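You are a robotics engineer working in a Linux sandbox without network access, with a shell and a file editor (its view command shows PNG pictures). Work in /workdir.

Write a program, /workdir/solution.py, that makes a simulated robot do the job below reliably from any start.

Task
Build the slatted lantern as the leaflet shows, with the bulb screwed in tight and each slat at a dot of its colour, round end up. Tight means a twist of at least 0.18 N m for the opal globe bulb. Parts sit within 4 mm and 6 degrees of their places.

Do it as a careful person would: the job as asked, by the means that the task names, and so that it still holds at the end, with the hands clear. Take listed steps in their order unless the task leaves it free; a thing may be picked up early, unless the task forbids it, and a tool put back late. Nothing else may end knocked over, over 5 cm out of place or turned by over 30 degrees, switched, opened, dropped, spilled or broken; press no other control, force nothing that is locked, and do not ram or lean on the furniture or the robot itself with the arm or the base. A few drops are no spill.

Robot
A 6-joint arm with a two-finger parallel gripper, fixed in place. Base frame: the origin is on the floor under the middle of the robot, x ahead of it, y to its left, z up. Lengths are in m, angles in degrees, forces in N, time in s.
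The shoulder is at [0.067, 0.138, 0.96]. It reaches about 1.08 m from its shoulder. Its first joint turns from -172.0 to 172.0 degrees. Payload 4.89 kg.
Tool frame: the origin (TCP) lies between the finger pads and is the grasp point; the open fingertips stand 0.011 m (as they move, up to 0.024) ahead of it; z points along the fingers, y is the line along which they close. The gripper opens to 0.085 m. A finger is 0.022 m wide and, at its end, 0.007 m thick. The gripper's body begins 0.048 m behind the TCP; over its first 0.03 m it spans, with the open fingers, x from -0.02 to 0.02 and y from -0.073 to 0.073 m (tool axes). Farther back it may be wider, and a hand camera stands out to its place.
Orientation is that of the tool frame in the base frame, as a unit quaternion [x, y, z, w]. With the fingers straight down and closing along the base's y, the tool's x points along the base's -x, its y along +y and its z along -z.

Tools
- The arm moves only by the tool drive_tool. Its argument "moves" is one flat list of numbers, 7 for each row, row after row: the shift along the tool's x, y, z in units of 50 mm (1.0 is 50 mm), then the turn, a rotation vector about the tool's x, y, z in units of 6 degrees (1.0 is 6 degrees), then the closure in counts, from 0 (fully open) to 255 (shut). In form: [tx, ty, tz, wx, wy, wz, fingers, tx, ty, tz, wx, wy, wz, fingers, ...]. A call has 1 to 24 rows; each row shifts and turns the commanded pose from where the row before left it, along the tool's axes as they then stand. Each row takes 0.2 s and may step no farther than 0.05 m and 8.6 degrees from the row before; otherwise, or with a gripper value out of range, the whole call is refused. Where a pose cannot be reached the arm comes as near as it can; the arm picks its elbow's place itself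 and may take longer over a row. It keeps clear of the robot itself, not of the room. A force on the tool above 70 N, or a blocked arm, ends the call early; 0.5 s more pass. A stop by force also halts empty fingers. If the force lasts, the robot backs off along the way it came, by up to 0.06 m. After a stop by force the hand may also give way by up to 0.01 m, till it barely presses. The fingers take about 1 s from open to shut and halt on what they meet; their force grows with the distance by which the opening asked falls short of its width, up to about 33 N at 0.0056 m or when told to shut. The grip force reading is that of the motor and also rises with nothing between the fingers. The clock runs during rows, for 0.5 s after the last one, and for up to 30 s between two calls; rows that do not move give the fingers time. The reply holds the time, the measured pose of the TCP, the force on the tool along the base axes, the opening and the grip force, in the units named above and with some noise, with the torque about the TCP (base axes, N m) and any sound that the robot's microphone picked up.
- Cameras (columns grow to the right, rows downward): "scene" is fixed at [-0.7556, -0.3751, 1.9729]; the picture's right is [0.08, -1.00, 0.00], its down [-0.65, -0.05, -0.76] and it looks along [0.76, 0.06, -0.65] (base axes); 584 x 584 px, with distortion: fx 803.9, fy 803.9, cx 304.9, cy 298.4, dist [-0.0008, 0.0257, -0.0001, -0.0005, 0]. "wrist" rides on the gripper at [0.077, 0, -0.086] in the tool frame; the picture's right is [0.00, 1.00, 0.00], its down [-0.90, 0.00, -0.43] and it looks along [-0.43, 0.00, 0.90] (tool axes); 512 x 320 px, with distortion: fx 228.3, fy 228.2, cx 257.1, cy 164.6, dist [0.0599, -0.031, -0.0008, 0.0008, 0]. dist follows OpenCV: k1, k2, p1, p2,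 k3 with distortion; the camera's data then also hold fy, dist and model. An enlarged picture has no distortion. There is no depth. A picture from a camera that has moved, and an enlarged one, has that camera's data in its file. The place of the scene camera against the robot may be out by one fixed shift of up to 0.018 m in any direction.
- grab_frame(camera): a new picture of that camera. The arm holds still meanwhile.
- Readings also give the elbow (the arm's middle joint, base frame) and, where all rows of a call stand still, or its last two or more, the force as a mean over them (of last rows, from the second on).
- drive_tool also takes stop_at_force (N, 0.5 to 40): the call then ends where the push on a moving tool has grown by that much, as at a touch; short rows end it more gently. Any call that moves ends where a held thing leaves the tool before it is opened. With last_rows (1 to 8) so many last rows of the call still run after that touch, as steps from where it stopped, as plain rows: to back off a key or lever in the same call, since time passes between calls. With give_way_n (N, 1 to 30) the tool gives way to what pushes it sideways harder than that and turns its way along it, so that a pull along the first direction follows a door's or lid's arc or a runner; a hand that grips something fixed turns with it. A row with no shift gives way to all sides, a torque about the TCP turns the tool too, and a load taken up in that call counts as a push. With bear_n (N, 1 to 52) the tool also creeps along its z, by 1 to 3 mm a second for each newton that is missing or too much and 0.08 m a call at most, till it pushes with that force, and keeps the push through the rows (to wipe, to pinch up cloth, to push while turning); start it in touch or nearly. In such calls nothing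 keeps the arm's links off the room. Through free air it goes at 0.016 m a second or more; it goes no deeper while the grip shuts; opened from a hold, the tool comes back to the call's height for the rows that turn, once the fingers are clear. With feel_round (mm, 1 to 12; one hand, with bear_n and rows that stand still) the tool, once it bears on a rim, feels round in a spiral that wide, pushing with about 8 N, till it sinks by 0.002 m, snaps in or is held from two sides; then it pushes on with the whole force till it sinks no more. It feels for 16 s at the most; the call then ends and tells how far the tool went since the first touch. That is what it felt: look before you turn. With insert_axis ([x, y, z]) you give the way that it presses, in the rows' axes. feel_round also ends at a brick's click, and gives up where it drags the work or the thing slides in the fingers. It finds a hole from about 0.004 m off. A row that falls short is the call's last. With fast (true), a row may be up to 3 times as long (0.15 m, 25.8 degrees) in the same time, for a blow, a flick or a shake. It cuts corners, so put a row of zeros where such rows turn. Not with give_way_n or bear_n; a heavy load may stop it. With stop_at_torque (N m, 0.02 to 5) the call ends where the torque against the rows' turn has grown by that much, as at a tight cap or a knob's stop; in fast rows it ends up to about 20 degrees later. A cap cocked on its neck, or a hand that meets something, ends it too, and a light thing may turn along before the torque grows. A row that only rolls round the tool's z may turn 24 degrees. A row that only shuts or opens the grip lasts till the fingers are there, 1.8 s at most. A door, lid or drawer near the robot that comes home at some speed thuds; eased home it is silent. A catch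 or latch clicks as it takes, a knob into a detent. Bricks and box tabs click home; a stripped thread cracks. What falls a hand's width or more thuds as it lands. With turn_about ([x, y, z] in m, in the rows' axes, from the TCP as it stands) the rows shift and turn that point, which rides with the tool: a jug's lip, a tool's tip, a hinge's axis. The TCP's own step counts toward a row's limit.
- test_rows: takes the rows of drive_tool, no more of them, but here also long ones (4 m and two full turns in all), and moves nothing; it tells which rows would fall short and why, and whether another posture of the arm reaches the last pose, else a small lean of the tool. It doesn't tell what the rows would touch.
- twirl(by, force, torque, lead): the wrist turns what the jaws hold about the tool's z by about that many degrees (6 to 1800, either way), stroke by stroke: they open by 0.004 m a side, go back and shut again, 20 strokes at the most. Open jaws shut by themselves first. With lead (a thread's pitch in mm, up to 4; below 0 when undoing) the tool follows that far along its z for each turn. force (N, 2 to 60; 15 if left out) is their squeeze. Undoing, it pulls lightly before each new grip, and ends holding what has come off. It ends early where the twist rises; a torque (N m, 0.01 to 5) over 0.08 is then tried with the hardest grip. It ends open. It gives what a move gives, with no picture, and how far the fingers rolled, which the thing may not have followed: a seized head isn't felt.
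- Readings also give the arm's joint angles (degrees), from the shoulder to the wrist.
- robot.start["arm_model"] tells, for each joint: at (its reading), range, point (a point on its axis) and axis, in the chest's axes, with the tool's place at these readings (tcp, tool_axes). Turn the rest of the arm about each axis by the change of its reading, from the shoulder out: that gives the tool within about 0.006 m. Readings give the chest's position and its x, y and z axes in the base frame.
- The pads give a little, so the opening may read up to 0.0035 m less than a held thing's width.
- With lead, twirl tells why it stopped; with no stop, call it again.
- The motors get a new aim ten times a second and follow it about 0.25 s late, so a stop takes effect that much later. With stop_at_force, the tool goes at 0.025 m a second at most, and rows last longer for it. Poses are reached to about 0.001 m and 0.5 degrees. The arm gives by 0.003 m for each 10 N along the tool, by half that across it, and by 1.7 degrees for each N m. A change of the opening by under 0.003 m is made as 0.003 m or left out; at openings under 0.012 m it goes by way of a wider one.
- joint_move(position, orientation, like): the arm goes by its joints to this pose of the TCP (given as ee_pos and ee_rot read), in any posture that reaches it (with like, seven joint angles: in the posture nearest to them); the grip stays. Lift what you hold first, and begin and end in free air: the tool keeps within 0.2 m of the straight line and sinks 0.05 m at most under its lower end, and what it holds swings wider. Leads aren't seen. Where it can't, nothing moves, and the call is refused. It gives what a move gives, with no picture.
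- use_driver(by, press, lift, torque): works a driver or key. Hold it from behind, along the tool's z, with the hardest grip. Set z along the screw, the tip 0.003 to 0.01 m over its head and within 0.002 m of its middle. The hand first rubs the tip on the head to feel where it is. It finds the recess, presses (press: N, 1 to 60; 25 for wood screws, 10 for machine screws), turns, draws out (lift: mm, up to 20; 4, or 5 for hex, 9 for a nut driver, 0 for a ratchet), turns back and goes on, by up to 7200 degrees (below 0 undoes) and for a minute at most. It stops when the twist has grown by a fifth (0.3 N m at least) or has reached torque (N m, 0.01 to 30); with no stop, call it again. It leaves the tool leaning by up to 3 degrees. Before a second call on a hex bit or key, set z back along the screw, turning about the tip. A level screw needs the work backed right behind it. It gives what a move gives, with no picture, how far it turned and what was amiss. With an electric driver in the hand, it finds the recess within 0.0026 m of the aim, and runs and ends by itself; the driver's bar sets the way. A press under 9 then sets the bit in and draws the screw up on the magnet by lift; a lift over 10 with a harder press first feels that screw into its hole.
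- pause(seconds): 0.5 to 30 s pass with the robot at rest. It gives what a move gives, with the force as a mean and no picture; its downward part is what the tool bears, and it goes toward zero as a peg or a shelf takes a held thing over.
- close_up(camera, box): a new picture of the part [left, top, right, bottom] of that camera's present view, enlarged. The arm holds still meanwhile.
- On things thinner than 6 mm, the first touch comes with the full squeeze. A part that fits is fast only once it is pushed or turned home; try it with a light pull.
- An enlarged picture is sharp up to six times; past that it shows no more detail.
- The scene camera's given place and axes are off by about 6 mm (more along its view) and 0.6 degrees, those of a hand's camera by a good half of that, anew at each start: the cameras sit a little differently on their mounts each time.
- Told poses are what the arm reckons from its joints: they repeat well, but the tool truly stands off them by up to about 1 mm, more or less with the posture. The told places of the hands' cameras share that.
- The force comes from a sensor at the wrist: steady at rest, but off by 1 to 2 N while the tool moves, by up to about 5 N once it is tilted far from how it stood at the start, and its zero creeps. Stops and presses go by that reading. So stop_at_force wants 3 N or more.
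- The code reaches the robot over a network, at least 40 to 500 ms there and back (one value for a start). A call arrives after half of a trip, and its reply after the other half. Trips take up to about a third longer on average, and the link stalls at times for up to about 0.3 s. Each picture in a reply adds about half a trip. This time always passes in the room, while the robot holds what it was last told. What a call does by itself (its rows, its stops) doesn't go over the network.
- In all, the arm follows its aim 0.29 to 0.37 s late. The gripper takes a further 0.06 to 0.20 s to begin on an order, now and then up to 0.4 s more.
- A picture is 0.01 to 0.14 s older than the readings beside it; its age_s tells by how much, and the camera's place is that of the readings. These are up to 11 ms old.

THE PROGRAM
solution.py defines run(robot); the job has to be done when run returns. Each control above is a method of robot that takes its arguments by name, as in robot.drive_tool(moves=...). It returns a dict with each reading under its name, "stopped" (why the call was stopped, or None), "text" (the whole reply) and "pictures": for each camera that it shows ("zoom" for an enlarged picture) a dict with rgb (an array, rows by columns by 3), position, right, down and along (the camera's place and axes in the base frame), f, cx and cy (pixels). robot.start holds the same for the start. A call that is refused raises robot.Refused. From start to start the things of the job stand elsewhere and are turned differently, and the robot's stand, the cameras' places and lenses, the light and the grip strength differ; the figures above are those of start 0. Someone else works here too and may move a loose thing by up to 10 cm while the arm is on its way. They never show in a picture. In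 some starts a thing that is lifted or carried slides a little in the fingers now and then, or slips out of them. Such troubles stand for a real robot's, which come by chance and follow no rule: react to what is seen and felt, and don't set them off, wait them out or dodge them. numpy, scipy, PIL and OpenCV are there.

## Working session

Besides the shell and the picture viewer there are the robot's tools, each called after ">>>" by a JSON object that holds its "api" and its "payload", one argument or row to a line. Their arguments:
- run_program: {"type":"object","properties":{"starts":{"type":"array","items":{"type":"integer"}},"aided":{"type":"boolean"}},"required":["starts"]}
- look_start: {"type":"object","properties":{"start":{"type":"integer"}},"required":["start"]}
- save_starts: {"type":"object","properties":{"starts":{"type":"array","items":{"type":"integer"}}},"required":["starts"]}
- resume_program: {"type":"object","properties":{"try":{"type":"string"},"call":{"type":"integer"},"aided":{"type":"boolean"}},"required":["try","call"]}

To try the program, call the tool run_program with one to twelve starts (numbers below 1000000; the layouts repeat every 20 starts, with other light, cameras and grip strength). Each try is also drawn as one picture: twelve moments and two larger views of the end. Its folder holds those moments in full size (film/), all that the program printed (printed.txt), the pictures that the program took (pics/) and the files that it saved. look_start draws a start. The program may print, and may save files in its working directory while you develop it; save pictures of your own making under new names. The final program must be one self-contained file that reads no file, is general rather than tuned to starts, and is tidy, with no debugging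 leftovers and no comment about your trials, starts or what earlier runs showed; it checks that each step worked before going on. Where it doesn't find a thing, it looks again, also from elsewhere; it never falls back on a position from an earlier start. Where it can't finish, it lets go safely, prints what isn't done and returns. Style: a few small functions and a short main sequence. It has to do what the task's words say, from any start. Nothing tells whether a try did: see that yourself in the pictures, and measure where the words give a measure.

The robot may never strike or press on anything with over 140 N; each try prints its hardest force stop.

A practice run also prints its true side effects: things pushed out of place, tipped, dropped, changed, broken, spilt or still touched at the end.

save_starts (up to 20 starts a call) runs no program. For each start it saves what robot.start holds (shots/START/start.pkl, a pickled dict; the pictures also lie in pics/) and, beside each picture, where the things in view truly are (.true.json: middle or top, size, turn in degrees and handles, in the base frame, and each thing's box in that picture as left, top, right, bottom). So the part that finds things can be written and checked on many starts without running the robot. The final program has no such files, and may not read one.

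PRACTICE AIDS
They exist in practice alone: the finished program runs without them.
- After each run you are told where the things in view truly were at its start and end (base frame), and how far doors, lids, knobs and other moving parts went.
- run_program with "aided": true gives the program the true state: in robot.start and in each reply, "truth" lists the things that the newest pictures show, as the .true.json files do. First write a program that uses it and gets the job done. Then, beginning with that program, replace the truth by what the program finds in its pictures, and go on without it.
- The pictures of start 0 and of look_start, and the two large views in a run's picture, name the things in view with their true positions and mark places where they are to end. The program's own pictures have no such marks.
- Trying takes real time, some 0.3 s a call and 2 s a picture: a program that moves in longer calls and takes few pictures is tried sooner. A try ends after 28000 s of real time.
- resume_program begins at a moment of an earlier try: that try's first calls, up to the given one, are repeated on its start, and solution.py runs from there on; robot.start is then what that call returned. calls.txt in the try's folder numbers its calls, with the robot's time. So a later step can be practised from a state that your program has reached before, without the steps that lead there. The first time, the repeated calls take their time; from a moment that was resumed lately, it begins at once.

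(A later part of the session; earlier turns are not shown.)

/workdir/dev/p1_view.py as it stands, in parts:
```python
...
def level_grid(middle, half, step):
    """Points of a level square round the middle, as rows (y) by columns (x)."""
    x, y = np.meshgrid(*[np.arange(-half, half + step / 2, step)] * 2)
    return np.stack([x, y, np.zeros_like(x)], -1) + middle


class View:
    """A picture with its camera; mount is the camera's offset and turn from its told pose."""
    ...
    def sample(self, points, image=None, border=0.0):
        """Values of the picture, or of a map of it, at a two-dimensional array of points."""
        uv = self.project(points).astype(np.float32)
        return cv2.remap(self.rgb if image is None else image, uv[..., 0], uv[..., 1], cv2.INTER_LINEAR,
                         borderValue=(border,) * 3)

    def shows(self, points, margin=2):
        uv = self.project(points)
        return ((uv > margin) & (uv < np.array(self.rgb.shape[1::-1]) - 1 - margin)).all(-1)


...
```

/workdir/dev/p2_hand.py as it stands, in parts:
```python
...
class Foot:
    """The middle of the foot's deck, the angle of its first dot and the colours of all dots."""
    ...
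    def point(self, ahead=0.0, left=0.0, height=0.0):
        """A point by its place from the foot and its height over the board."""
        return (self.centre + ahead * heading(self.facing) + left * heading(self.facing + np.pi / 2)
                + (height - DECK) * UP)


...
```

>>> {"api": "run_program", "payload": {
  "starts": [0,3,6,8,15,16]
}}

```text
start 0: the program ran to its end; ended at 81 s after 40 calls; force stops 0; side effects: none; picture: runs/012_start0/film.png
truly, at the start (base frame, m): diffuser tube middle [0.236, -0.491, 0.809], turned -135.0 degrees; red slat middle [0.651, -0.224, 0.834], turned -45.0 degrees; plain slat middle [0.352, -0.411, 0.834], turned -45.0 degrees; blue slat middle [0.622, -0.254, 0.834], turned -45.0 degrees; red slat middle [0.381, -0.381, 0.834], turned -45.0 degrees; plain slat middle [0.322, -0.44, 0.834], turned -45.0 degrees; blue slat middle [0.681, -0.194, 0.834], turned -45.0 degrees; red slat middle [0.565, -0.197, 0.834], turned -45.0 degrees; plain slat middle [0.378, -0.497, 0.834], turned -45.0 degrees; blue slat middle [0.438, -0.437, 0.834], turned -45.0 degrees; red slat middle [0.408, -0.467, 0.834], turned -45.0 degrees; plain slat middle [0.595, -0.167, 0.834], turned -45.0 degrees; blue slat middle [0.625, -0.138, 0.834], turned -45.0 degrees; lantern lid middle [0.344, -0.588, 0.782], turned -135.0 degrees; opal globe bulb middle [0.713, -0.099, 0.791], turned -135.0 degrees
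truly, at the end (base frame, m): diffuser tube middle [0.236, -0.491, 0.809], turned -135.0 degrees; red slat middle [0.651, -0.224, 0.834], turned -45.0 degrees; plain slat middle [0.352, -0.411, 0.834], turned -45.0 degrees; blue slat middle [0.622, -0.254, 0.834], turned -45.0 degrees; red slat middle [0.381, -0.381, 0.834], turned -45.0 degrees; plain slat middle [0.322, -0.44, 0.834], turned -45.0 degrees; blue slat middle [0.681, -0.194, 0.834], turned -45.0 degrees; red slat middle [0.565, -0.197, 0.834], turned -45.0 degrees; plain slat middle [0.378, -0.497, 0.834], turned -45.0 degrees; blue slat middle [0.438, -0.437, 0.834], turned -45.0 degrees; red slat middle [0.408, -0.467, 0.834], turned -45.0 degrees; plain slat middle [0.595, -0.167, 0.834], turned -45.0 degrees; blue slat middle [0.625, -0.138, 0.834], turned -45.0 degrees; lantern lid middle [0.344, -0.588, 0.782], turned -135.0 degrees; opal globe bulb middle [0.713, -0.099, 0.791], turned -135.0 degrees; lantern foot middle [0.519, -0.335, 0.791], turned -135.0 degrees
[ 519.7 -336.3  786.3] -45.28 brpbrpbrpbrp [-3.1   1.32  2.08] [0.54 0.01 0.27]

start 3: the program ran to its end; ended at 63 s after 40 calls; force stops 0; side effects: none; picture: runs/012_start3/film.png
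truly, at the start (base frame, m): diffuser tube middle [0.378, -0.42, 0.809], turned -135.0 degrees; red slat middle [0.793, -0.153, 0.834], turned -45.0 degrees; plain slat middle [0.493, -0.34, 0.834], turned -45.0 degrees; blue slat middle [0.763, -0.183, 0.834], turned -45.0 degrees; red slat middle [0.523, -0.31, 0.834], turned -45.0 degrees; plain slat middle [0.463, -0.37, 0.834], turned -45.0 degrees; blue slat middle [0.823, -0.123, 0.834], turned -45.0 degrees; red slat middle [0.707, -0.126, 0.834], turned -45.0 degrees; plain slat middle [0.52, -0.426, 0.834], turned -45.0 degrees; blue slat middle [0.579, -0.367, 0.834], turned -45.0 degrees; red slat middle [0.55, -0.396, 0.834], turned -45.0 degrees; plain slat middle [0.736, -0.097, 0.834], turned -45.0 degrees; blue slat middle [0.766, -0.067, 0.834], turned -45.0 degrees; lantern lid middle [0.485, -0.518, 0.782], turned -135.0 degrees; opal globe bulb middle [0.855, -0.028, 0.791], turned -135.0 degrees
truly, at the end (base frame, m): diffuser tube middle [0.378, -0.42, 0.809], turned -135.0 degrees; red slat middle [0.793, -0.153, 0.834], turned -45.0 degrees; plain slat middle [0.493, -0.34, 0.834], turned -45.0 degrees; blue slat middle [0.763, -0.183, 0.834], turned -45.0 degrees; red slat middle [0.523, -0.31, 0.834], turned -45.0 degrees; plain slat middle [0.463, -0.37, 0.834], turned -45.0 degrees; blue slat middle [0.823, -0.123, 0.834], turned -45.0 degrees; red slat middle [0.707, -0.126, 0.834], turned -45.0 degrees; plain slat middle [0.52, -0.426, 0.834], turned -45.0 degrees; blue slat middle [0.579, -0.367, 0.834], turned -45.0 degrees; red slat middle [0.55, -0.396, 0.834], turned -45.0 degrees; plain slat middle [0.736, -0.097, 0.834], turned -45.0 degrees; blue slat middle [0.766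, -0.067, 0.834], turned -45.0 degrees; opal globe bulb middle [0.855, -0.028, 0.791], turned -135.0 degrees; lantern foot middle [0.66, -0.264, 0.791], turned -135.0 degrees; grey craft board middle [0.653, -0.257, 0.76], turned -135.0 degrees
[ 660.  -265.2  786.5] -44.1 brpbrpbrpbrp [-1.28 -1.82 -0.71] [-0.02  0.24 -0.66]

start 6: the program ran to its end; ended at 59 s after 40 calls; force stops 0; side effects: none; picture: runs/012_start6/film.png
truly, at the start (base frame, m): diffuser tube middle [0.342, -0.455, 0.809], turned -135.0 degrees; red slat middle [0.758, -0.189, 0.834], turned -45.0 degrees; plain slat middle [0.458, -0.375, 0.834], turned -45.0 degrees; blue slat middle [0.728, -0.218, 0.834], turned -45.0 degrees; red slat middle [0.487, -0.346, 0.834], turned -45.0 degrees; plain slat middle [0.428, -0.405, 0.834], turned -45.0 degrees; blue slat middle [0.787, -0.159, 0.834], turned -45.0 degrees; red slat middle [0.671, -0.162, 0.834], turned -45.0 degrees; plain slat middle [0.485, -0.462, 0.834], turned -45.0 degrees; blue slat middle [0.544, -0.402, 0.834], turned -45.0 degrees; red slat middle [0.514, -0.432, 0.834], turned -45.0 degrees; plain slat middle [0.701, -0.132, 0.834], turned -45.0 degrees; blue slat middle [0.731, -0.102, 0.834], turned -45.0 degrees; lantern lid middle [0.45, -0.553, 0.782], turned -135.0 degrees; opal globe bulb middle [0.819, -0.063, 0.791], turned -135.0 degrees
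truly, at the end (base frame, m): diffuser tube middle [0.342, -0.455, 0.809], turned -135.0 degrees; red slat middle [0.758, -0.189, 0.834], turned -45.0 degrees; plain slat middle [0.458, -0.375, 0.834], turned -45.0 degrees; blue slat middle [0.728, -0.218, 0.834], turned -45.0 degrees; red slat middle [0.487, -0.346, 0.834], turned -45.0 degrees; plain slat middle [0.428, -0.405, 0.834], turned -45.0 degrees; blue slat middle [0.787, -0.159, 0.834], turned -45.0 degrees; red slat middle [0.671, -0.162, 0.834], turned -45.0 degrees; plain slat middle [0.485, -0.462, 0.834], turned -45.0 degrees; red slat middle [0.514, -0.432, 0.834], turned -45.0 degrees; plain slat middle [0.701, -0.132, 0.834], turned -45.0 degrees; blue slat middle [0.731, -0.102, 0.834], turned -45.0 degrees; opal globe bulb middle [0.819, -0.063, 0.791], turned -135.0 degrees; lantern foot middle [0.625, -0.3, 0.791], turned -135.0 degrees; grey craft board middle [0.618, -0.293, 0.76], turned -135.0 degrees
[ 625.5 -299.1  786.2] -45.39 brpbrpbrpbrp [1.72 0.72 3.49] [ 0.28 -0.08  0.3 ]

start 8: the program ran to its end; ended at 62 s after 40 calls; force stops 0; side effects: none; picture: runs/012_start8/film.png
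truly, at the start (base frame, m): diffuser tube middle [0.377, -0.491, 0.809], turned -135.0 degrees; red slat middle [0.793, -0.224, 0.834], turned -45.0 degrees; plain slat middle [0.493, -0.411, 0.834], turned -45.0 degrees; blue slat middle [0.763, -0.254, 0.834], turned -45.0 degrees; red slat middle [0.523, -0.381, 0.834], turned -45.0 degrees; plain slat middle [0.463, -0.44, 0.834], turned -45.0 degrees; blue slat middle [0.823, -0.194, 0.834], turned -45.0 degrees; red slat middle [0.707, -0.197, 0.834], turned -45.0 degrees; plain slat middle [0.52, -0.497, 0.834], turned -45.0 degrees; blue slat middle [0.579, -0.438, 0.834], turned -45.0 degrees; red slat middle [0.55, -0.467, 0.834], turned -45.0 degrees; plain slat middle [0.736, -0.167, 0.834], turned -45.0 degrees; blue slat middle [0.766, -0.138, 0.834], turned -45.0 degrees; lantern lid middle [0.485, -0.588, 0.782], turned -135.0 degrees; opal globe bulb middle [0.854, -0.099, 0.791], turned -135.0 degrees
truly, at the end (base frame, m): diffuser tube middle [0.377, -0.491, 0.809], turned -135.0 degrees; red slat middle [0.793, -0.224, 0.834], turned -45.0 degrees; plain slat middle [0.493, -0.411, 0.834], turned -45.0 degrees; blue slat middle [0.763, -0.254, 0.834], turned -45.0 degrees; red slat middle [0.523, -0.381, 0.834], turned -45.0 degrees; plain slat middle [0.463, -0.44, 0.834], turned -45.0 degrees; blue slat middle [0.823, -0.194, 0.834], turned -45.0 degrees; red slat middle [0.707, -0.197, 0.834], turned -45.0 degrees; plain slat middle [0.52, -0.497, 0.834], turned -45.0 degrees; blue slat middle [0.579, -0.438, 0.834], turned -45.0 degrees; red slat middle [0.55, -0.467, 0.834], turned -45.0 degrees; plain slat middle [0.736, -0.167, 0.834], turned -45.0 degrees; blue slat middle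 [0.766, -0.138, 0.834], turned -45.0 degrees; lantern lid middle [0.485, -0.588, 0.782], turned -135.0 degrees; opal globe bulb middle [0.854, -0.099, 0.791], turned -135.0 degrees; lantern foot middle [0.66, -0.335, 0.791], turned -135.0 degrees
[ 660.2 -334.9  785.7] -44.6 brpbrpbrpbrp [ 1.36 -0.41  3.47] [ 0.03  0.13 -0.15]

start 15: the program crashed; ended at 11 s after 7 calls; force stops 0; side effects: none; picture: runs/012_start15/film.png
truly, at the start (base frame, m): diffuser tube middle [0.413, -0.455, 0.809], turned -135.0 degrees; red slat middle [0.828, -0.189, 0.834], turned -45.0 degrees; plain slat middle [0.528, -0.375, 0.834], turned -45.0 degrees; blue slat middle [0.799, -0.218, 0.834], turned -45.0 degrees; red slat middle [0.558, -0.346, 0.834], turned -45.0 degrees; plain slat middle [0.499, -0.405, 0.834], turned -45.0 degrees; blue slat middle [0.858, -0.159, 0.834], turned -45.0 degrees; red slat middle [0.742, -0.162, 0.834], turned -45.0 degrees; plain slat middle [0.555, -0.462, 0.834], turned -45.0 degrees; blue slat middle [0.615, -0.402, 0.834], turned -45.0 degrees; red slat middle [0.585, -0.432, 0.834], turned -45.0 degrees; plain slat middle [0.772, -0.132, 0.834], turned -45.0 degrees; blue slat middle [0.801, -0.102, 0.834], turned -45.0 degrees; lantern lid middle [0.52, -0.553, 0.782], turned -135.0 degrees; opal globe bulb middle [0.89, -0.063, 0.791], turned -135.0 degrees; lantern foot middle [0.696, -0.3, 0.791], turned -135.0 degrees
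truly, at the end (base frame, m): diffuser tube middle [0.413, -0.455, 0.809], turned -135.0 degrees; red slat middle [0.828, -0.189, 0.834], turned -45.0 degrees; plain slat middle [0.528, -0.375, 0.834], turned -45.0 degrees; blue slat middle [0.799, -0.218, 0.834], turned -45.0 degrees; red slat middle [0.558, -0.346, 0.834], turned -45.0 degrees; plain slat middle [0.499, -0.405, 0.834], turned -45.0 degrees; blue slat middle [0.858, -0.159, 0.834], turned -45.0 degrees; red slat middle [0.742, -0.162, 0.834], turned -45.0 degrees; plain slat middle [0.555, -0.462, 0.834], turned -45.0 degrees; blue slat middle [0.615, -0.402, 0.834], turned -45.0 degrees; red slat middle [0.585, -0.432, 0.834], turned -45.0 degrees; plain slat middle [0.772, -0.132, 0.834], turned -45.0 degrees; blue slat middle [0.801, -0.102, 0.834], turned -45.0 degrees; lantern lid middle [0.52, -0.553, 0.782], turned -135.0 degrees; opal globe bulb middle [0.89, -0.063, 0.791], turned -135.0 degrees; lantern foot middle [0.696, -0.3, 0.791], turned -135.0 degrees
looking for the foot again: the hand did not arrive (None)
Traceback (most recent call last):
  File "solution.py", line 342, in run
    hand=Hand(robot); foot=find_foot(hand)
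                           ~~~~~~~~~^^^^^^
  File "solution.py", line 333, in find_foot
    for foot in spot_foot(hand):
                ~~~~~~~~~^^^^^^
  File "solution.py", line 274, in spot_foot
    hand.travel(place, downward(yaw), place[2])
    ~~~~~~~~~~~^^^^^^^^^^^^^^^^^^^^^^^^^^^^^^^^
  File "solution.py", line 221, in travel
    self.go(*corners, np.array([*place[:2], height]), turn=turn, rest=1 if height > place[2] else 3, **options)
    ~~~~~~~^^^^^^^^^^^^^^^^^^^^^^^^^^^^^^^^^^^^^^^^^^^^^^^^^^^^^^^^^^^^^^^^^^^^^^^^^^^^^^^^^^^^^^^^^^^^^^^^^^^^
  File "solution.py", line 208, in go
    raise Trouble(f"the hand did not arrive ({stopped})")
<run_path>.Trouble: the hand did not arrive (None)

start 16: the program ran to its end; ended at 75 s after 40 calls; force stops 0; side effects: none; picture: runs/012_start16/film.png
truly, at the start (base frame, m): diffuser tube middle [0.236, -0.491, 0.809], turned -135.0 degrees; red slat middle [0.652, -0.224, 0.834], turned -45.0 degrees; plain slat middle [0.352, -0.411, 0.834], turned -45.0 degrees; blue slat middle [0.622, -0.254, 0.834], turned -45.0 degrees; red slat middle [0.381, -0.381, 0.834], turned -45.0 degrees; plain slat middle [0.322, -0.44, 0.834], turned -45.0 degrees; blue slat middle [0.681, -0.194, 0.834], turned -45.0 degrees; red slat middle [0.565, -0.197, 0.834], turned -45.0 degrees; plain slat middle [0.379, -0.497, 0.834], turned -45.0 degrees; blue slat middle [0.438, -0.437, 0.834], turned -45.0 degrees; red slat middle [0.408, -0.467, 0.834], turned -45.0 degrees; plain slat middle [0.595, -0.167, 0.834], turned -45.0 degrees; blue slat middle [0.625, -0.138, 0.834], turned -45.0 degrees; lantern lid middle [0.344, -0.588, 0.782], turned -135.0 degrees; opal globe bulb middle [0.713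, -0.099, 0.791], turned -135.0 degrees; lantern foot middle [0.519, -0.335, 0.791], turned -135.0 degrees
truly, at the end (base frame, m): diffuser tube middle [0.236, -0.491, 0.809], turned -135.0 degrees; red slat middle [0.652, -0.224, 0.834], turned -45.0 degrees; plain slat middle [0.352, -0.411, 0.834], turned -45.0 degrees; blue slat middle [0.622, -0.254, 0.834], turned -45.0 degrees; red slat middle [0.381, -0.381, 0.834], turned -45.0 degrees; plain slat middle [0.322, -0.44, 0.834], turned -45.0 degrees; blue slat middle [0.681, -0.194, 0.834], turned -45.0 degrees; red slat middle [0.565, -0.197, 0.834], turned -45.0 degrees; plain slat middle [0.379, -0.497, 0.834], turned -45.0 degrees; blue slat middle [0.438, -0.437, 0.834], turned -45.0 degrees; red slat middle [0.408, -0.467, 0.834], turned -45.0 degrees; plain slat middle [0.595, -0.167, 0.834], turned -45.0 degrees; blue slat middle [0.625, -0.138, 0.834], turned -45.0 degrees; lantern lid middle [0.344, -0.588, 0.782], turned -135.0 degrees; opal globe bulb middle [0.713, -0.099, 0.791], turned -135.0 degrees; lantern foot middle [0.519, -0.335, 0.791], turned -135.0 degrees
[ 518.7 -334.9  786.1] -45.09 brpbrpbrpbrp [-5.16  0.95 -0.58] [ 0.16 -0.06 -0.03]
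```

```bash
cd /workdir; cat runs/012_start15/calls.txt; cat runs/012_start15/pics/00[1-9]*.json | cut -c1-1200; echo; python3 - <<'E'
import pickle,numpy as np,cv2
rows=[]
for s in (0,3,6,8,16):
    D=pickle.load(open(f'runs/012_start{s}/survey.pkl','rb'))
    rows.append(np.hstack([D['pics'][k]['rgb'] for k in (0.32,-0.32,'tube1','lid1','bulb1')]))
cv2.imwrite('/tmp/m.png',cv2.resize(np.vstack(rows)[:,:,::-1],None,fx=0.75,fy=0.75,interpolation=cv2.INTER_AREA))
E
```

```text
1 0.2 s grab_frame
2 3.5 s drive_tool
3 3.7 s close_up
4 6.9 s drive_tool
5 7.1 s close_up
6 9.4 s drive_tool
7 10.5 s drive_tool
{"position": [0.7147, 0.6481, 1.7594], "right": [-0.9935, 0.1142, 0.0], "down": [0.0777, 0.6755, -0.7333], "along": [-0.0838, -0.7285, -0.6799], "f": 740.1, "cx": 304.9, "cy": 298.4, "fy": 740.0, "dist": [-0.0008, 0.0257, -0.0001, -0.0005, 0], "model": "radial", "age_s": 0.109}{"position": [0.6465, -0.2726, 1.1779], "right": [0.3877, 0.9218, -0.0016], "down": [0.831, -0.3487, 0.4335], "along": [0.3991, -0.1694, -0.9012], "f": 463.7, "cx": 255.4, "cy": 279.7, "age_s": 0.123}{"position": [0.5595, -0.2446, 1.0354], "right": [0.3864, 0.9224, -0.0023], "down": [0.704, -0.2933, 0.6468], "along": [0.5958, -0.2514, -0.7627], "f": 599.0, "cx": 256.0, "cy": 262.9, "age_s": 0.134}
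```

View /tmp/m.png

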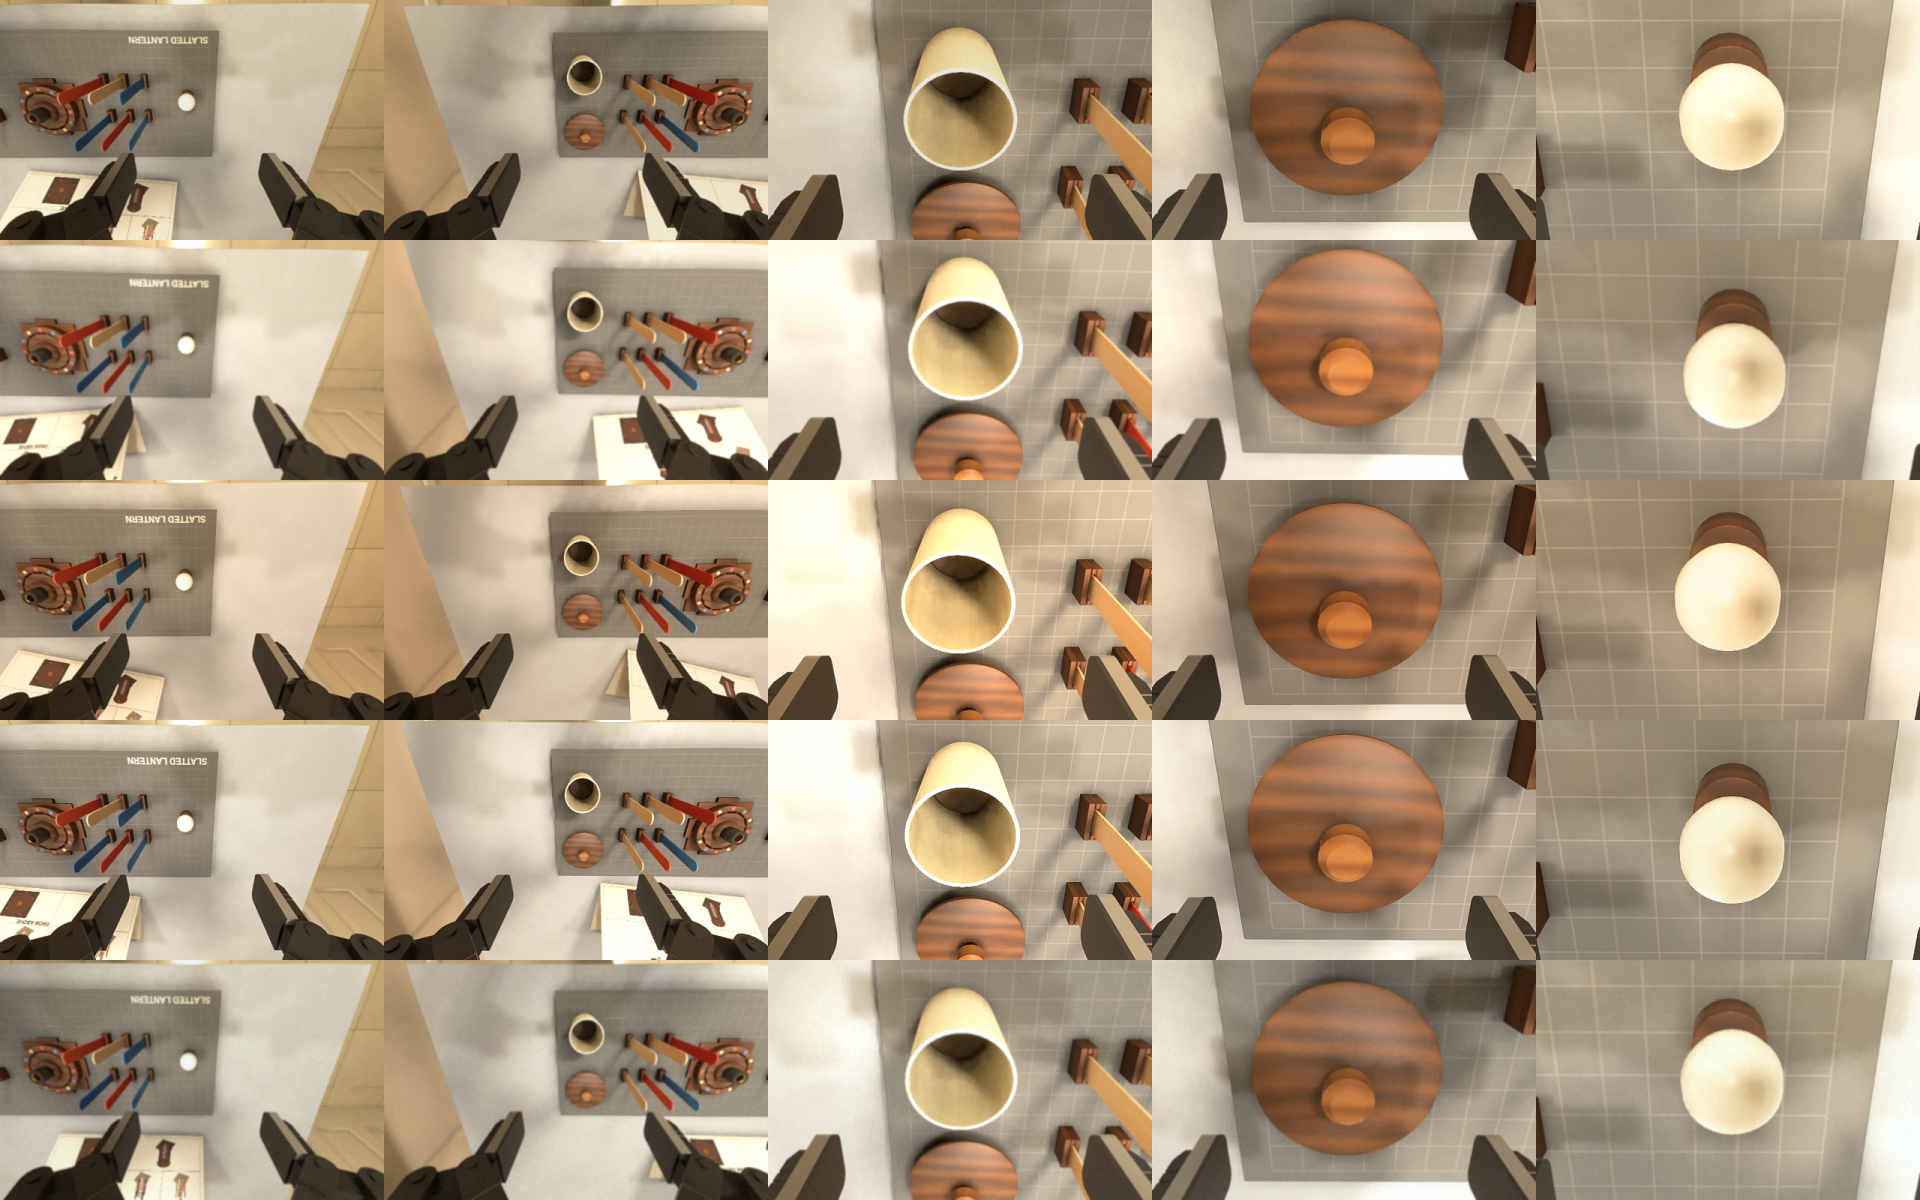

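```bash
cd /workdir; cat > dev/tl.py <<'E'
import sys,pickle,json,time,glob
sys.path.insert(0,'/workdir/dev')
import numpy as np
np.set_printoptions(precision=2,suppress=True,linewidth=200)
def load(*parts):
    g={}
    exec(''.join(open(f'/workdir/dev/{p}.py').read() for p in parts),g); return g
U=np.array([1,-1,0])/2**.5; V=np.array([1,1,0])/2**.5
SL={'red':[(40,172),(-40,-130),(-40,130),(40,-172)],'plain':[(-40,-172),(-40,-214),(40,-214),(-40,172)],'blue':[(40,130),(40,214),(40,-130),(-40,214)]}
E
cat > /tmp/t.py <<'E'
import sys; sys.path.insert(0,'/workdir/dev')
from tl import *
globals().update(load('p1_view','p2_hand'))
for s in (0,3,6,8,16):
    D=pickle.load(open(f'runs/012_start{s}/survey.pkl','rb')); foot=Foot(*D['foot'][:2]); foot.facing=-np.pi/4
    res={}
    for k in (0.32,0.04,-0.04,-0.32):
        v=View(D['pics'][k],D['mount']); L=np.log(v.rgb+8)
        G=level_grid(foot.point(0,k*0.6,0),0.1,0.005); ref=np.median(v.sample(G,L)[v.shows(G)],0)
        def f(n,P):
            if v.shows(P):
                x=v.sample(P[None,None],L)[0,0]-ref; res.setdefault(n,[]).append([x[0]-x[1],x[1]-x[2],x[1]])
        for c,l in SL.items():
            for u,w in l:
                if 0.07<abs(w/1e3-k)<0.2: f(c,foot.point(u/1e3-0.025,w/1e3,0.135))
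        f('lid',foot.point(0.04,-0.28,0.022)); f('bulb',foot.point(-0.03,0.304,0.05)); f('rim',foot.point(-0.09,-0.3105+0.027,0.1)); f('wall',foot.point(-0.09,-0.3105+0.027,0.07)); f('deck',foot.point(-0.03,0,0.028)); f('table',foot.point(0,0.45*np.sign(k),0))
    print(s,np.exp(ref)-8,' | '.join(f'{n} {np.min(x,0)}{np.max(x,0)}' for n,x in res.items()))
E
python3 /tmp/t.py
```

```text
0 [123.23 107.    88.84] red [ 0.84  0.28 -1.22][ 1.18  0.51 -0.71] | plain [ 0.19  0.34 -0.22][0.25 0.39 0.07] | blue [-0.53 -0.45 -0.91][-0.39 -0.27 -0.21] | bulb [-0.44 -0.36 -0.47][-0.07 -0.12  0.74] | deck [ 0.16  0.09 -0.54][ 0.26  0.18 -0.16] | table [-0.09 -0.06  0.52][-0.03 -0.05  0.6 ] | lid [ 0.19  0.12 -0.33][ 0.23  0.22 -0.06] | wall [ 0.03  0.17 -0.12][0.07 0.33 0.3 ] | rim [-0.06  0.04  0.55][-0.04  0.08  0.63]
3 [153.22 130.59 111.28] red [ 0.83  0.24 -1.2 ][ 1.11  0.43 -0.7 ] | plain [ 0.18  0.34 -0.23][0.25 0.39 0.08] | blue [-0.52 -0.45 -0.89][-0.36 -0.27 -0.23] | bulb [-0.14 -0.14  0.62][-0.09 -0.13  0.64] | deck [ 0.16  0.09 -0.49][ 0.28  0.31 -0.15] | table [-0.1  -0.07  0.38][-0.05 -0.03  0.58] | lid [ 0.19  0.13 -0.28][ 0.23  0.16 -0.1 ] | wall [-0.01  0.19 -0.09][0.05 0.25 0.47] | rim [-0.09 -0.02  0.52][-0.07  0.04  0.57]
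6 [142.14 117.69  96.  ] red [ 0.81  0.27 -1.25][ 1.16  0.44 -0.73] | plain [ 0.2   0.34 -0.22][0.25 0.4  0.09] | blue [-0.52 -0.46 -0.91][-0.4  -0.27 -0.19] | bulb [-0.43 -0.37 -0.5 ][-0.1  -0.15  0.67] | deck [ 0.17  0.09 -0.54][ 0.28  0.18 -0.16] | table [-0.12 -0.07  0.41][-0.04 -0.04  0.58] | lid [ 0.19  0.13 -0.26][ 0.23  0.29 -0.07] | wall [ 0.01  0.18 -0.12][0.07 0.31 0.37] | rim [-0.08  0.01  0.46][-0.06  0.03  0.59]
8 [146.74 126.04 108.24] red [ 0.84  0.26 -1.24][ 1.15  0.42 -0.69] | plain [ 0.19  0.33 -0.23][0.24 0.39 0.1 ] | blue [-0.52 -0.46 -0.89][-0.39 -0.27 -0.18] | bulb [-0.26 -0.25 -0.38][-0.08 -0.12  0.71] | deck [ 0.16  0.08 -0.48][ 0.29  0.18 -0.17] | table [-0.1  -0.06  0.46][-0.04 -0.04  0.56] | lid [ 0.19  0.14 -0.28][ 0.21  0.16 -0.08] | wall [ 0.01  0.18 -0.22][0.06 0.34 0.39] | rim [-0.09  0.01  0.53][-0.06  0.09  0.57]
16 [138.83 122.45 105.48] red [ 0.81  0.26 -1.14][ 1.11  0.44 -0.72] | plain [ 0.21  0.33 -0.26][0.25 0.43 0.01] | blue [-0.52 -0.49 -0.9 ][-0.4  -0.27 -0.22] | bulb [-0.33 -0.31 -0.39][-0.09 -0.13  0.71] | deck [ 0.14  0.08 -0.59][ 0.27  0.17 -0.13] | table [-0.09 -0.07  0.49][-0.04 -0.04  0.62] | lid [ 0.19  0.14 -0.33][ 0.21  0.2  -0.05] | wall [ 0.02  0.17 -0.08][0.04 0.26 0.24] | rim [-0.07 -0.05  0.42][-0.04  0.07  0.45]
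```

```bash
cd /workdir; ls; ls dev runs; cat dev/p1_view.py
```

```text
dev
pics
runs
shots
solution.py
start0
dev:
base.py
cal0.py
mont.py
p1_view.py
p2_hand.py
tl.py

runs:
002_start1
003_start1
004_start1
005_start1
006_start1
007_start4
008_start4
009_start4
010_start4
011_start4
012_start0
012_start15
012_start16
012_start3
012_start6
012_start8
"""Builds the slatted lantern: bulb, diffuser tube, red, plain and blue slats, lid."""
import cv2
import numpy as np
from scipy import ndimage
from scipy.optimize import least_squares, minimize
from scipy.spatial.transform import Rotation

# The kit's measures in metres; heights count from the board.
DECK, DOT_RING, DOT_R, SLOT_RING, SLOT_DEPTH = 0.028, 0.050, 0.0036, 0.042, 0.022
SLAT_L, SLAT_W, SLAT_T, HOLDER_TOP = 0.150, 0.018, 0.002, 0.022
BULB_R, BULB_MID, SOCKET_TOP, THREAD_START, PITCH_MM = 0.017, 0.047, 0.065, 0.048, 2.8
TUBE_R, TUBE_H = 0.028, 0.100
LID_R, LID_FACE, LID_H, KNOB_D, LID_SEAT = 0.049, 0.022, 0.046, 0.024, 0.142
COLOURS = ("red", "plain", "blue")

# The hand: widest opening, reach of the shut fingertips, and the camera in tool axes.
OPEN, FINGERTIP = 0.085, 0.0235
LENS = np.array([0.077, 0.0, -0.087])
LENS_AXES = np.array([[0.0, 1.0, 0.0], [-0.9025, 0.0, -0.4307], [-0.4307, 0.0, 0.9025]])
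UP = np.array([0.0, 0.0, 1.0])


class Trouble(Exception):
    """A step could not be done."""


# ---------------------------------------------------------------- geometry and pictures

def heading(angle):
    """Level unit vector(s) at these angles in radians."""
    angle = np.asarray(angle, float)
    return np.stack([np.cos(angle), np.sin(angle), np.zeros_like(angle)], -1)


def downward(yaw, pitch=0.0):
    """Fingers down, camera looking towards yaw; a pitch of 0.44 makes it look straight down."""
    return Rotation.from_euler("ZY", [yaw, np.pi + pitch])


def nearest_turn(angle, wanted, period):
    """The angle, give or take whole periods, that lies nearest to the wanted one."""
    return wanted + (angle - wanted + period / 2) % period - period / 2


def level_grid(middle, half, step):
    """Points of a level square round the middle, as rows (y) by columns (x)."""
    x, y = np.meshgrid(*[np.arange(-half, half + step / 2, step)] * 2)
    return np.stack([x, y, np.zeros_like(x)], -1) + middle


class View:
    """A picture with its camera; mount is the camera's offset and turn from its told pose."""

    def __init__(self, picture, mount=np.zeros(6)):
        self.picture = picture
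        self.rgb = picture["rgb"].astype(np.float32)
        self.told = Rotation.from_matrix(np.array([picture[k] for k in ("right", "down", "along")]).T)
        self.focal = np.array([picture["f"], picture.get("fy", picture["f"])])
        self.centre = np.array([picture["cx"], picture["cy"]])
        self.dist = np.array(picture.get("dist", np.zeros(5)), float)
        self.remount(mount)

    def remount(self, mount):
        self.place = self.picture["position"] + self.told.apply(mount[:3])
        self.axes = (self.told * Rotation.from_rotvec(mount[3:6])).as_matrix()
        return self

    def project(self, points):
        local = (points - self.place) @ self.axes
        x, y = np.moveaxis(np.clip(local[..., :2] / np.maximum(local[..., 2:], 1e-3), -1.6, 1.6), -1, 0)
        k1, k2, p1, p2, k3 = self.dist
        r2 = x * x + y * y
        k = 1 + r2 * (k1 + r2 * (k2 + r2 * k3))
        bent = [x * k + 2 * p1 * x * y + p2 * (r2 + 2 * x * x), y * k + p1 * (r2 + 2 * y * y) + 2 * p2 * x * y]
        return np.stack(bent, -1) * self.focal + self.centre

    def sample(self, points, image=None, border=0.0):
        """Values of the picture, or of a map of it, at a two-dimensional array of points."""
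        uv = self.project(points).astype(np.float32)
        return cv2.remap(self.rgb if image is None else image, uv[..., 0], uv[..., 1], cv2.INTER_LINEAR,
                         borderValue=(border,) * 3)

    def shows(self, points, margin=2):
        uv = self.project(points)
        return ((uv > margin) & (uv < np.array(self.rgb.shape[1::-1]) - 1 - margin)).all(-1)


def fit_circle(view, centre, radius, reach, normal=UP, rays=36):
    """Fits the sharpest round edge near the given one; returns centre, radius and misfit."""
    turn = Rotation.align_vectors([normal], [UP])[0]
    flat = heading(np.arange(rays) * 2 * np.pi / rays)
    spokes, rows = turn.apply(flat), np.arange(rays)
    radii = radius + np.linspace(-reach, reach, 41)
    for _ in range(3):
        profile = view.sample(centre + spokes[:, None] * radii[:, None])
        slope = np.linalg.norm(ndimage.gaussian_filter1d(profile, 2, axis=1, order=1, mode="nearest"), axis=2)
        k = slope[:, 1:-1].argmax(1) + 1
        before, peak, after = slope[rows, k - 1], slope[rows, k], slope[rows, k + 1]
        between = np.clip((before - after) / (2 * (before - 2 * peak + after) - 1e-9), -1, 1)
        found = radii[k] + between * reach / 20
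        fit = least_squares(lambda p: (flat[:, :2] @ p[:2] + p[2] - found) / reach, [0, 0, radius],
                            loss="cauchy", f_scale=0.05, x_scale=reach)
        centre = centre + turn.apply([fit.x[0], fit.x[1], 0])
    return centre, fit.x[2], np.median(np.abs(fit.fun)) * reach


# ---------------------------------------------------------------- the foot

def ring_points(centre, angle, radius=DOT_RING):
    return centre + radius * heading(angle + np.arange(12) * np.pi / 6)


def ring_match(view, middle, half, step):
    """The best match of twelve light dots on brown wood in a level square: score, centre, angle."""
    grid = level_grid(middle, half + 0.06, step)
    log = cv2.GaussianBlur(np.log(view.sample(grid, border=128.0) + 12), (0, 0), 0.0013 / step)
    around = np.zeros((2 * int(0.01 / step) + 1,) * 2, np.uint8)
    cv2.circle(around, (len(around) // 2,) * 2, int(round(0.0075 / step)), 1)
    dot = np.clip((log[..., 2] - cv2.dilate(log[..., 2], around)) / 0.2, 0, 1)
    brown = np.clip(cv2.filter2D(log[..., 0] - log[..., 1], -1, around / around.sum()) / 0.25, 0, 1)
    dot = cv2.GaussianBlur(cv2.dilate(dot * brown, np.ones((2 * int(0.002 / step) + 1,) * 2)), (0, 0), 0.0015 / step)
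    edge = int(0.056 / step)
    size = len(dot) - 2 * edge
    best = (-np.inf,)
    for angle in np.radians(np.arange(0, 30, 2.0)):
        shifts = np.rint(ring_points(0, angle)[:, :2] / step).astype(int) + edge
        score = sum(dot[y:y + size, x:x + size] for x, y in shifts) / 12
        row, column = np.unravel_index(score.argmax(), score.shape)
        if score[row, column] > best[0]:
            best = score[row, column], grid[row + edge, column + edge], angle
    return best


def search_ring(view, middle, half, heights, step):
    """Tries the heights along the line of sight through the middle."""
    along = (middle - view.place) / (middle - view.place)[2]
    return max((ring_match(view, middle + along * (z - middle[2]), half, step) for z in heights),
               key=lambda match: match[0])


def measure_dots(view, centre, angle):
    """Pixels of the twelve dots near their expected places, and which of them were seen well."""
    expected = ring_points(centre, angle)
    fits = [fit_circle(view, dot, DOT_R, 0.002) for dot in expected]
    good = np.array([misfit < 0.00018 and abs(radius - DOT_R) < 0.0004 for _, radius, misfit in fits])
    return view.project(np.array([fit[0] for fit in fits])), good & view.shows(expected, 8)
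```

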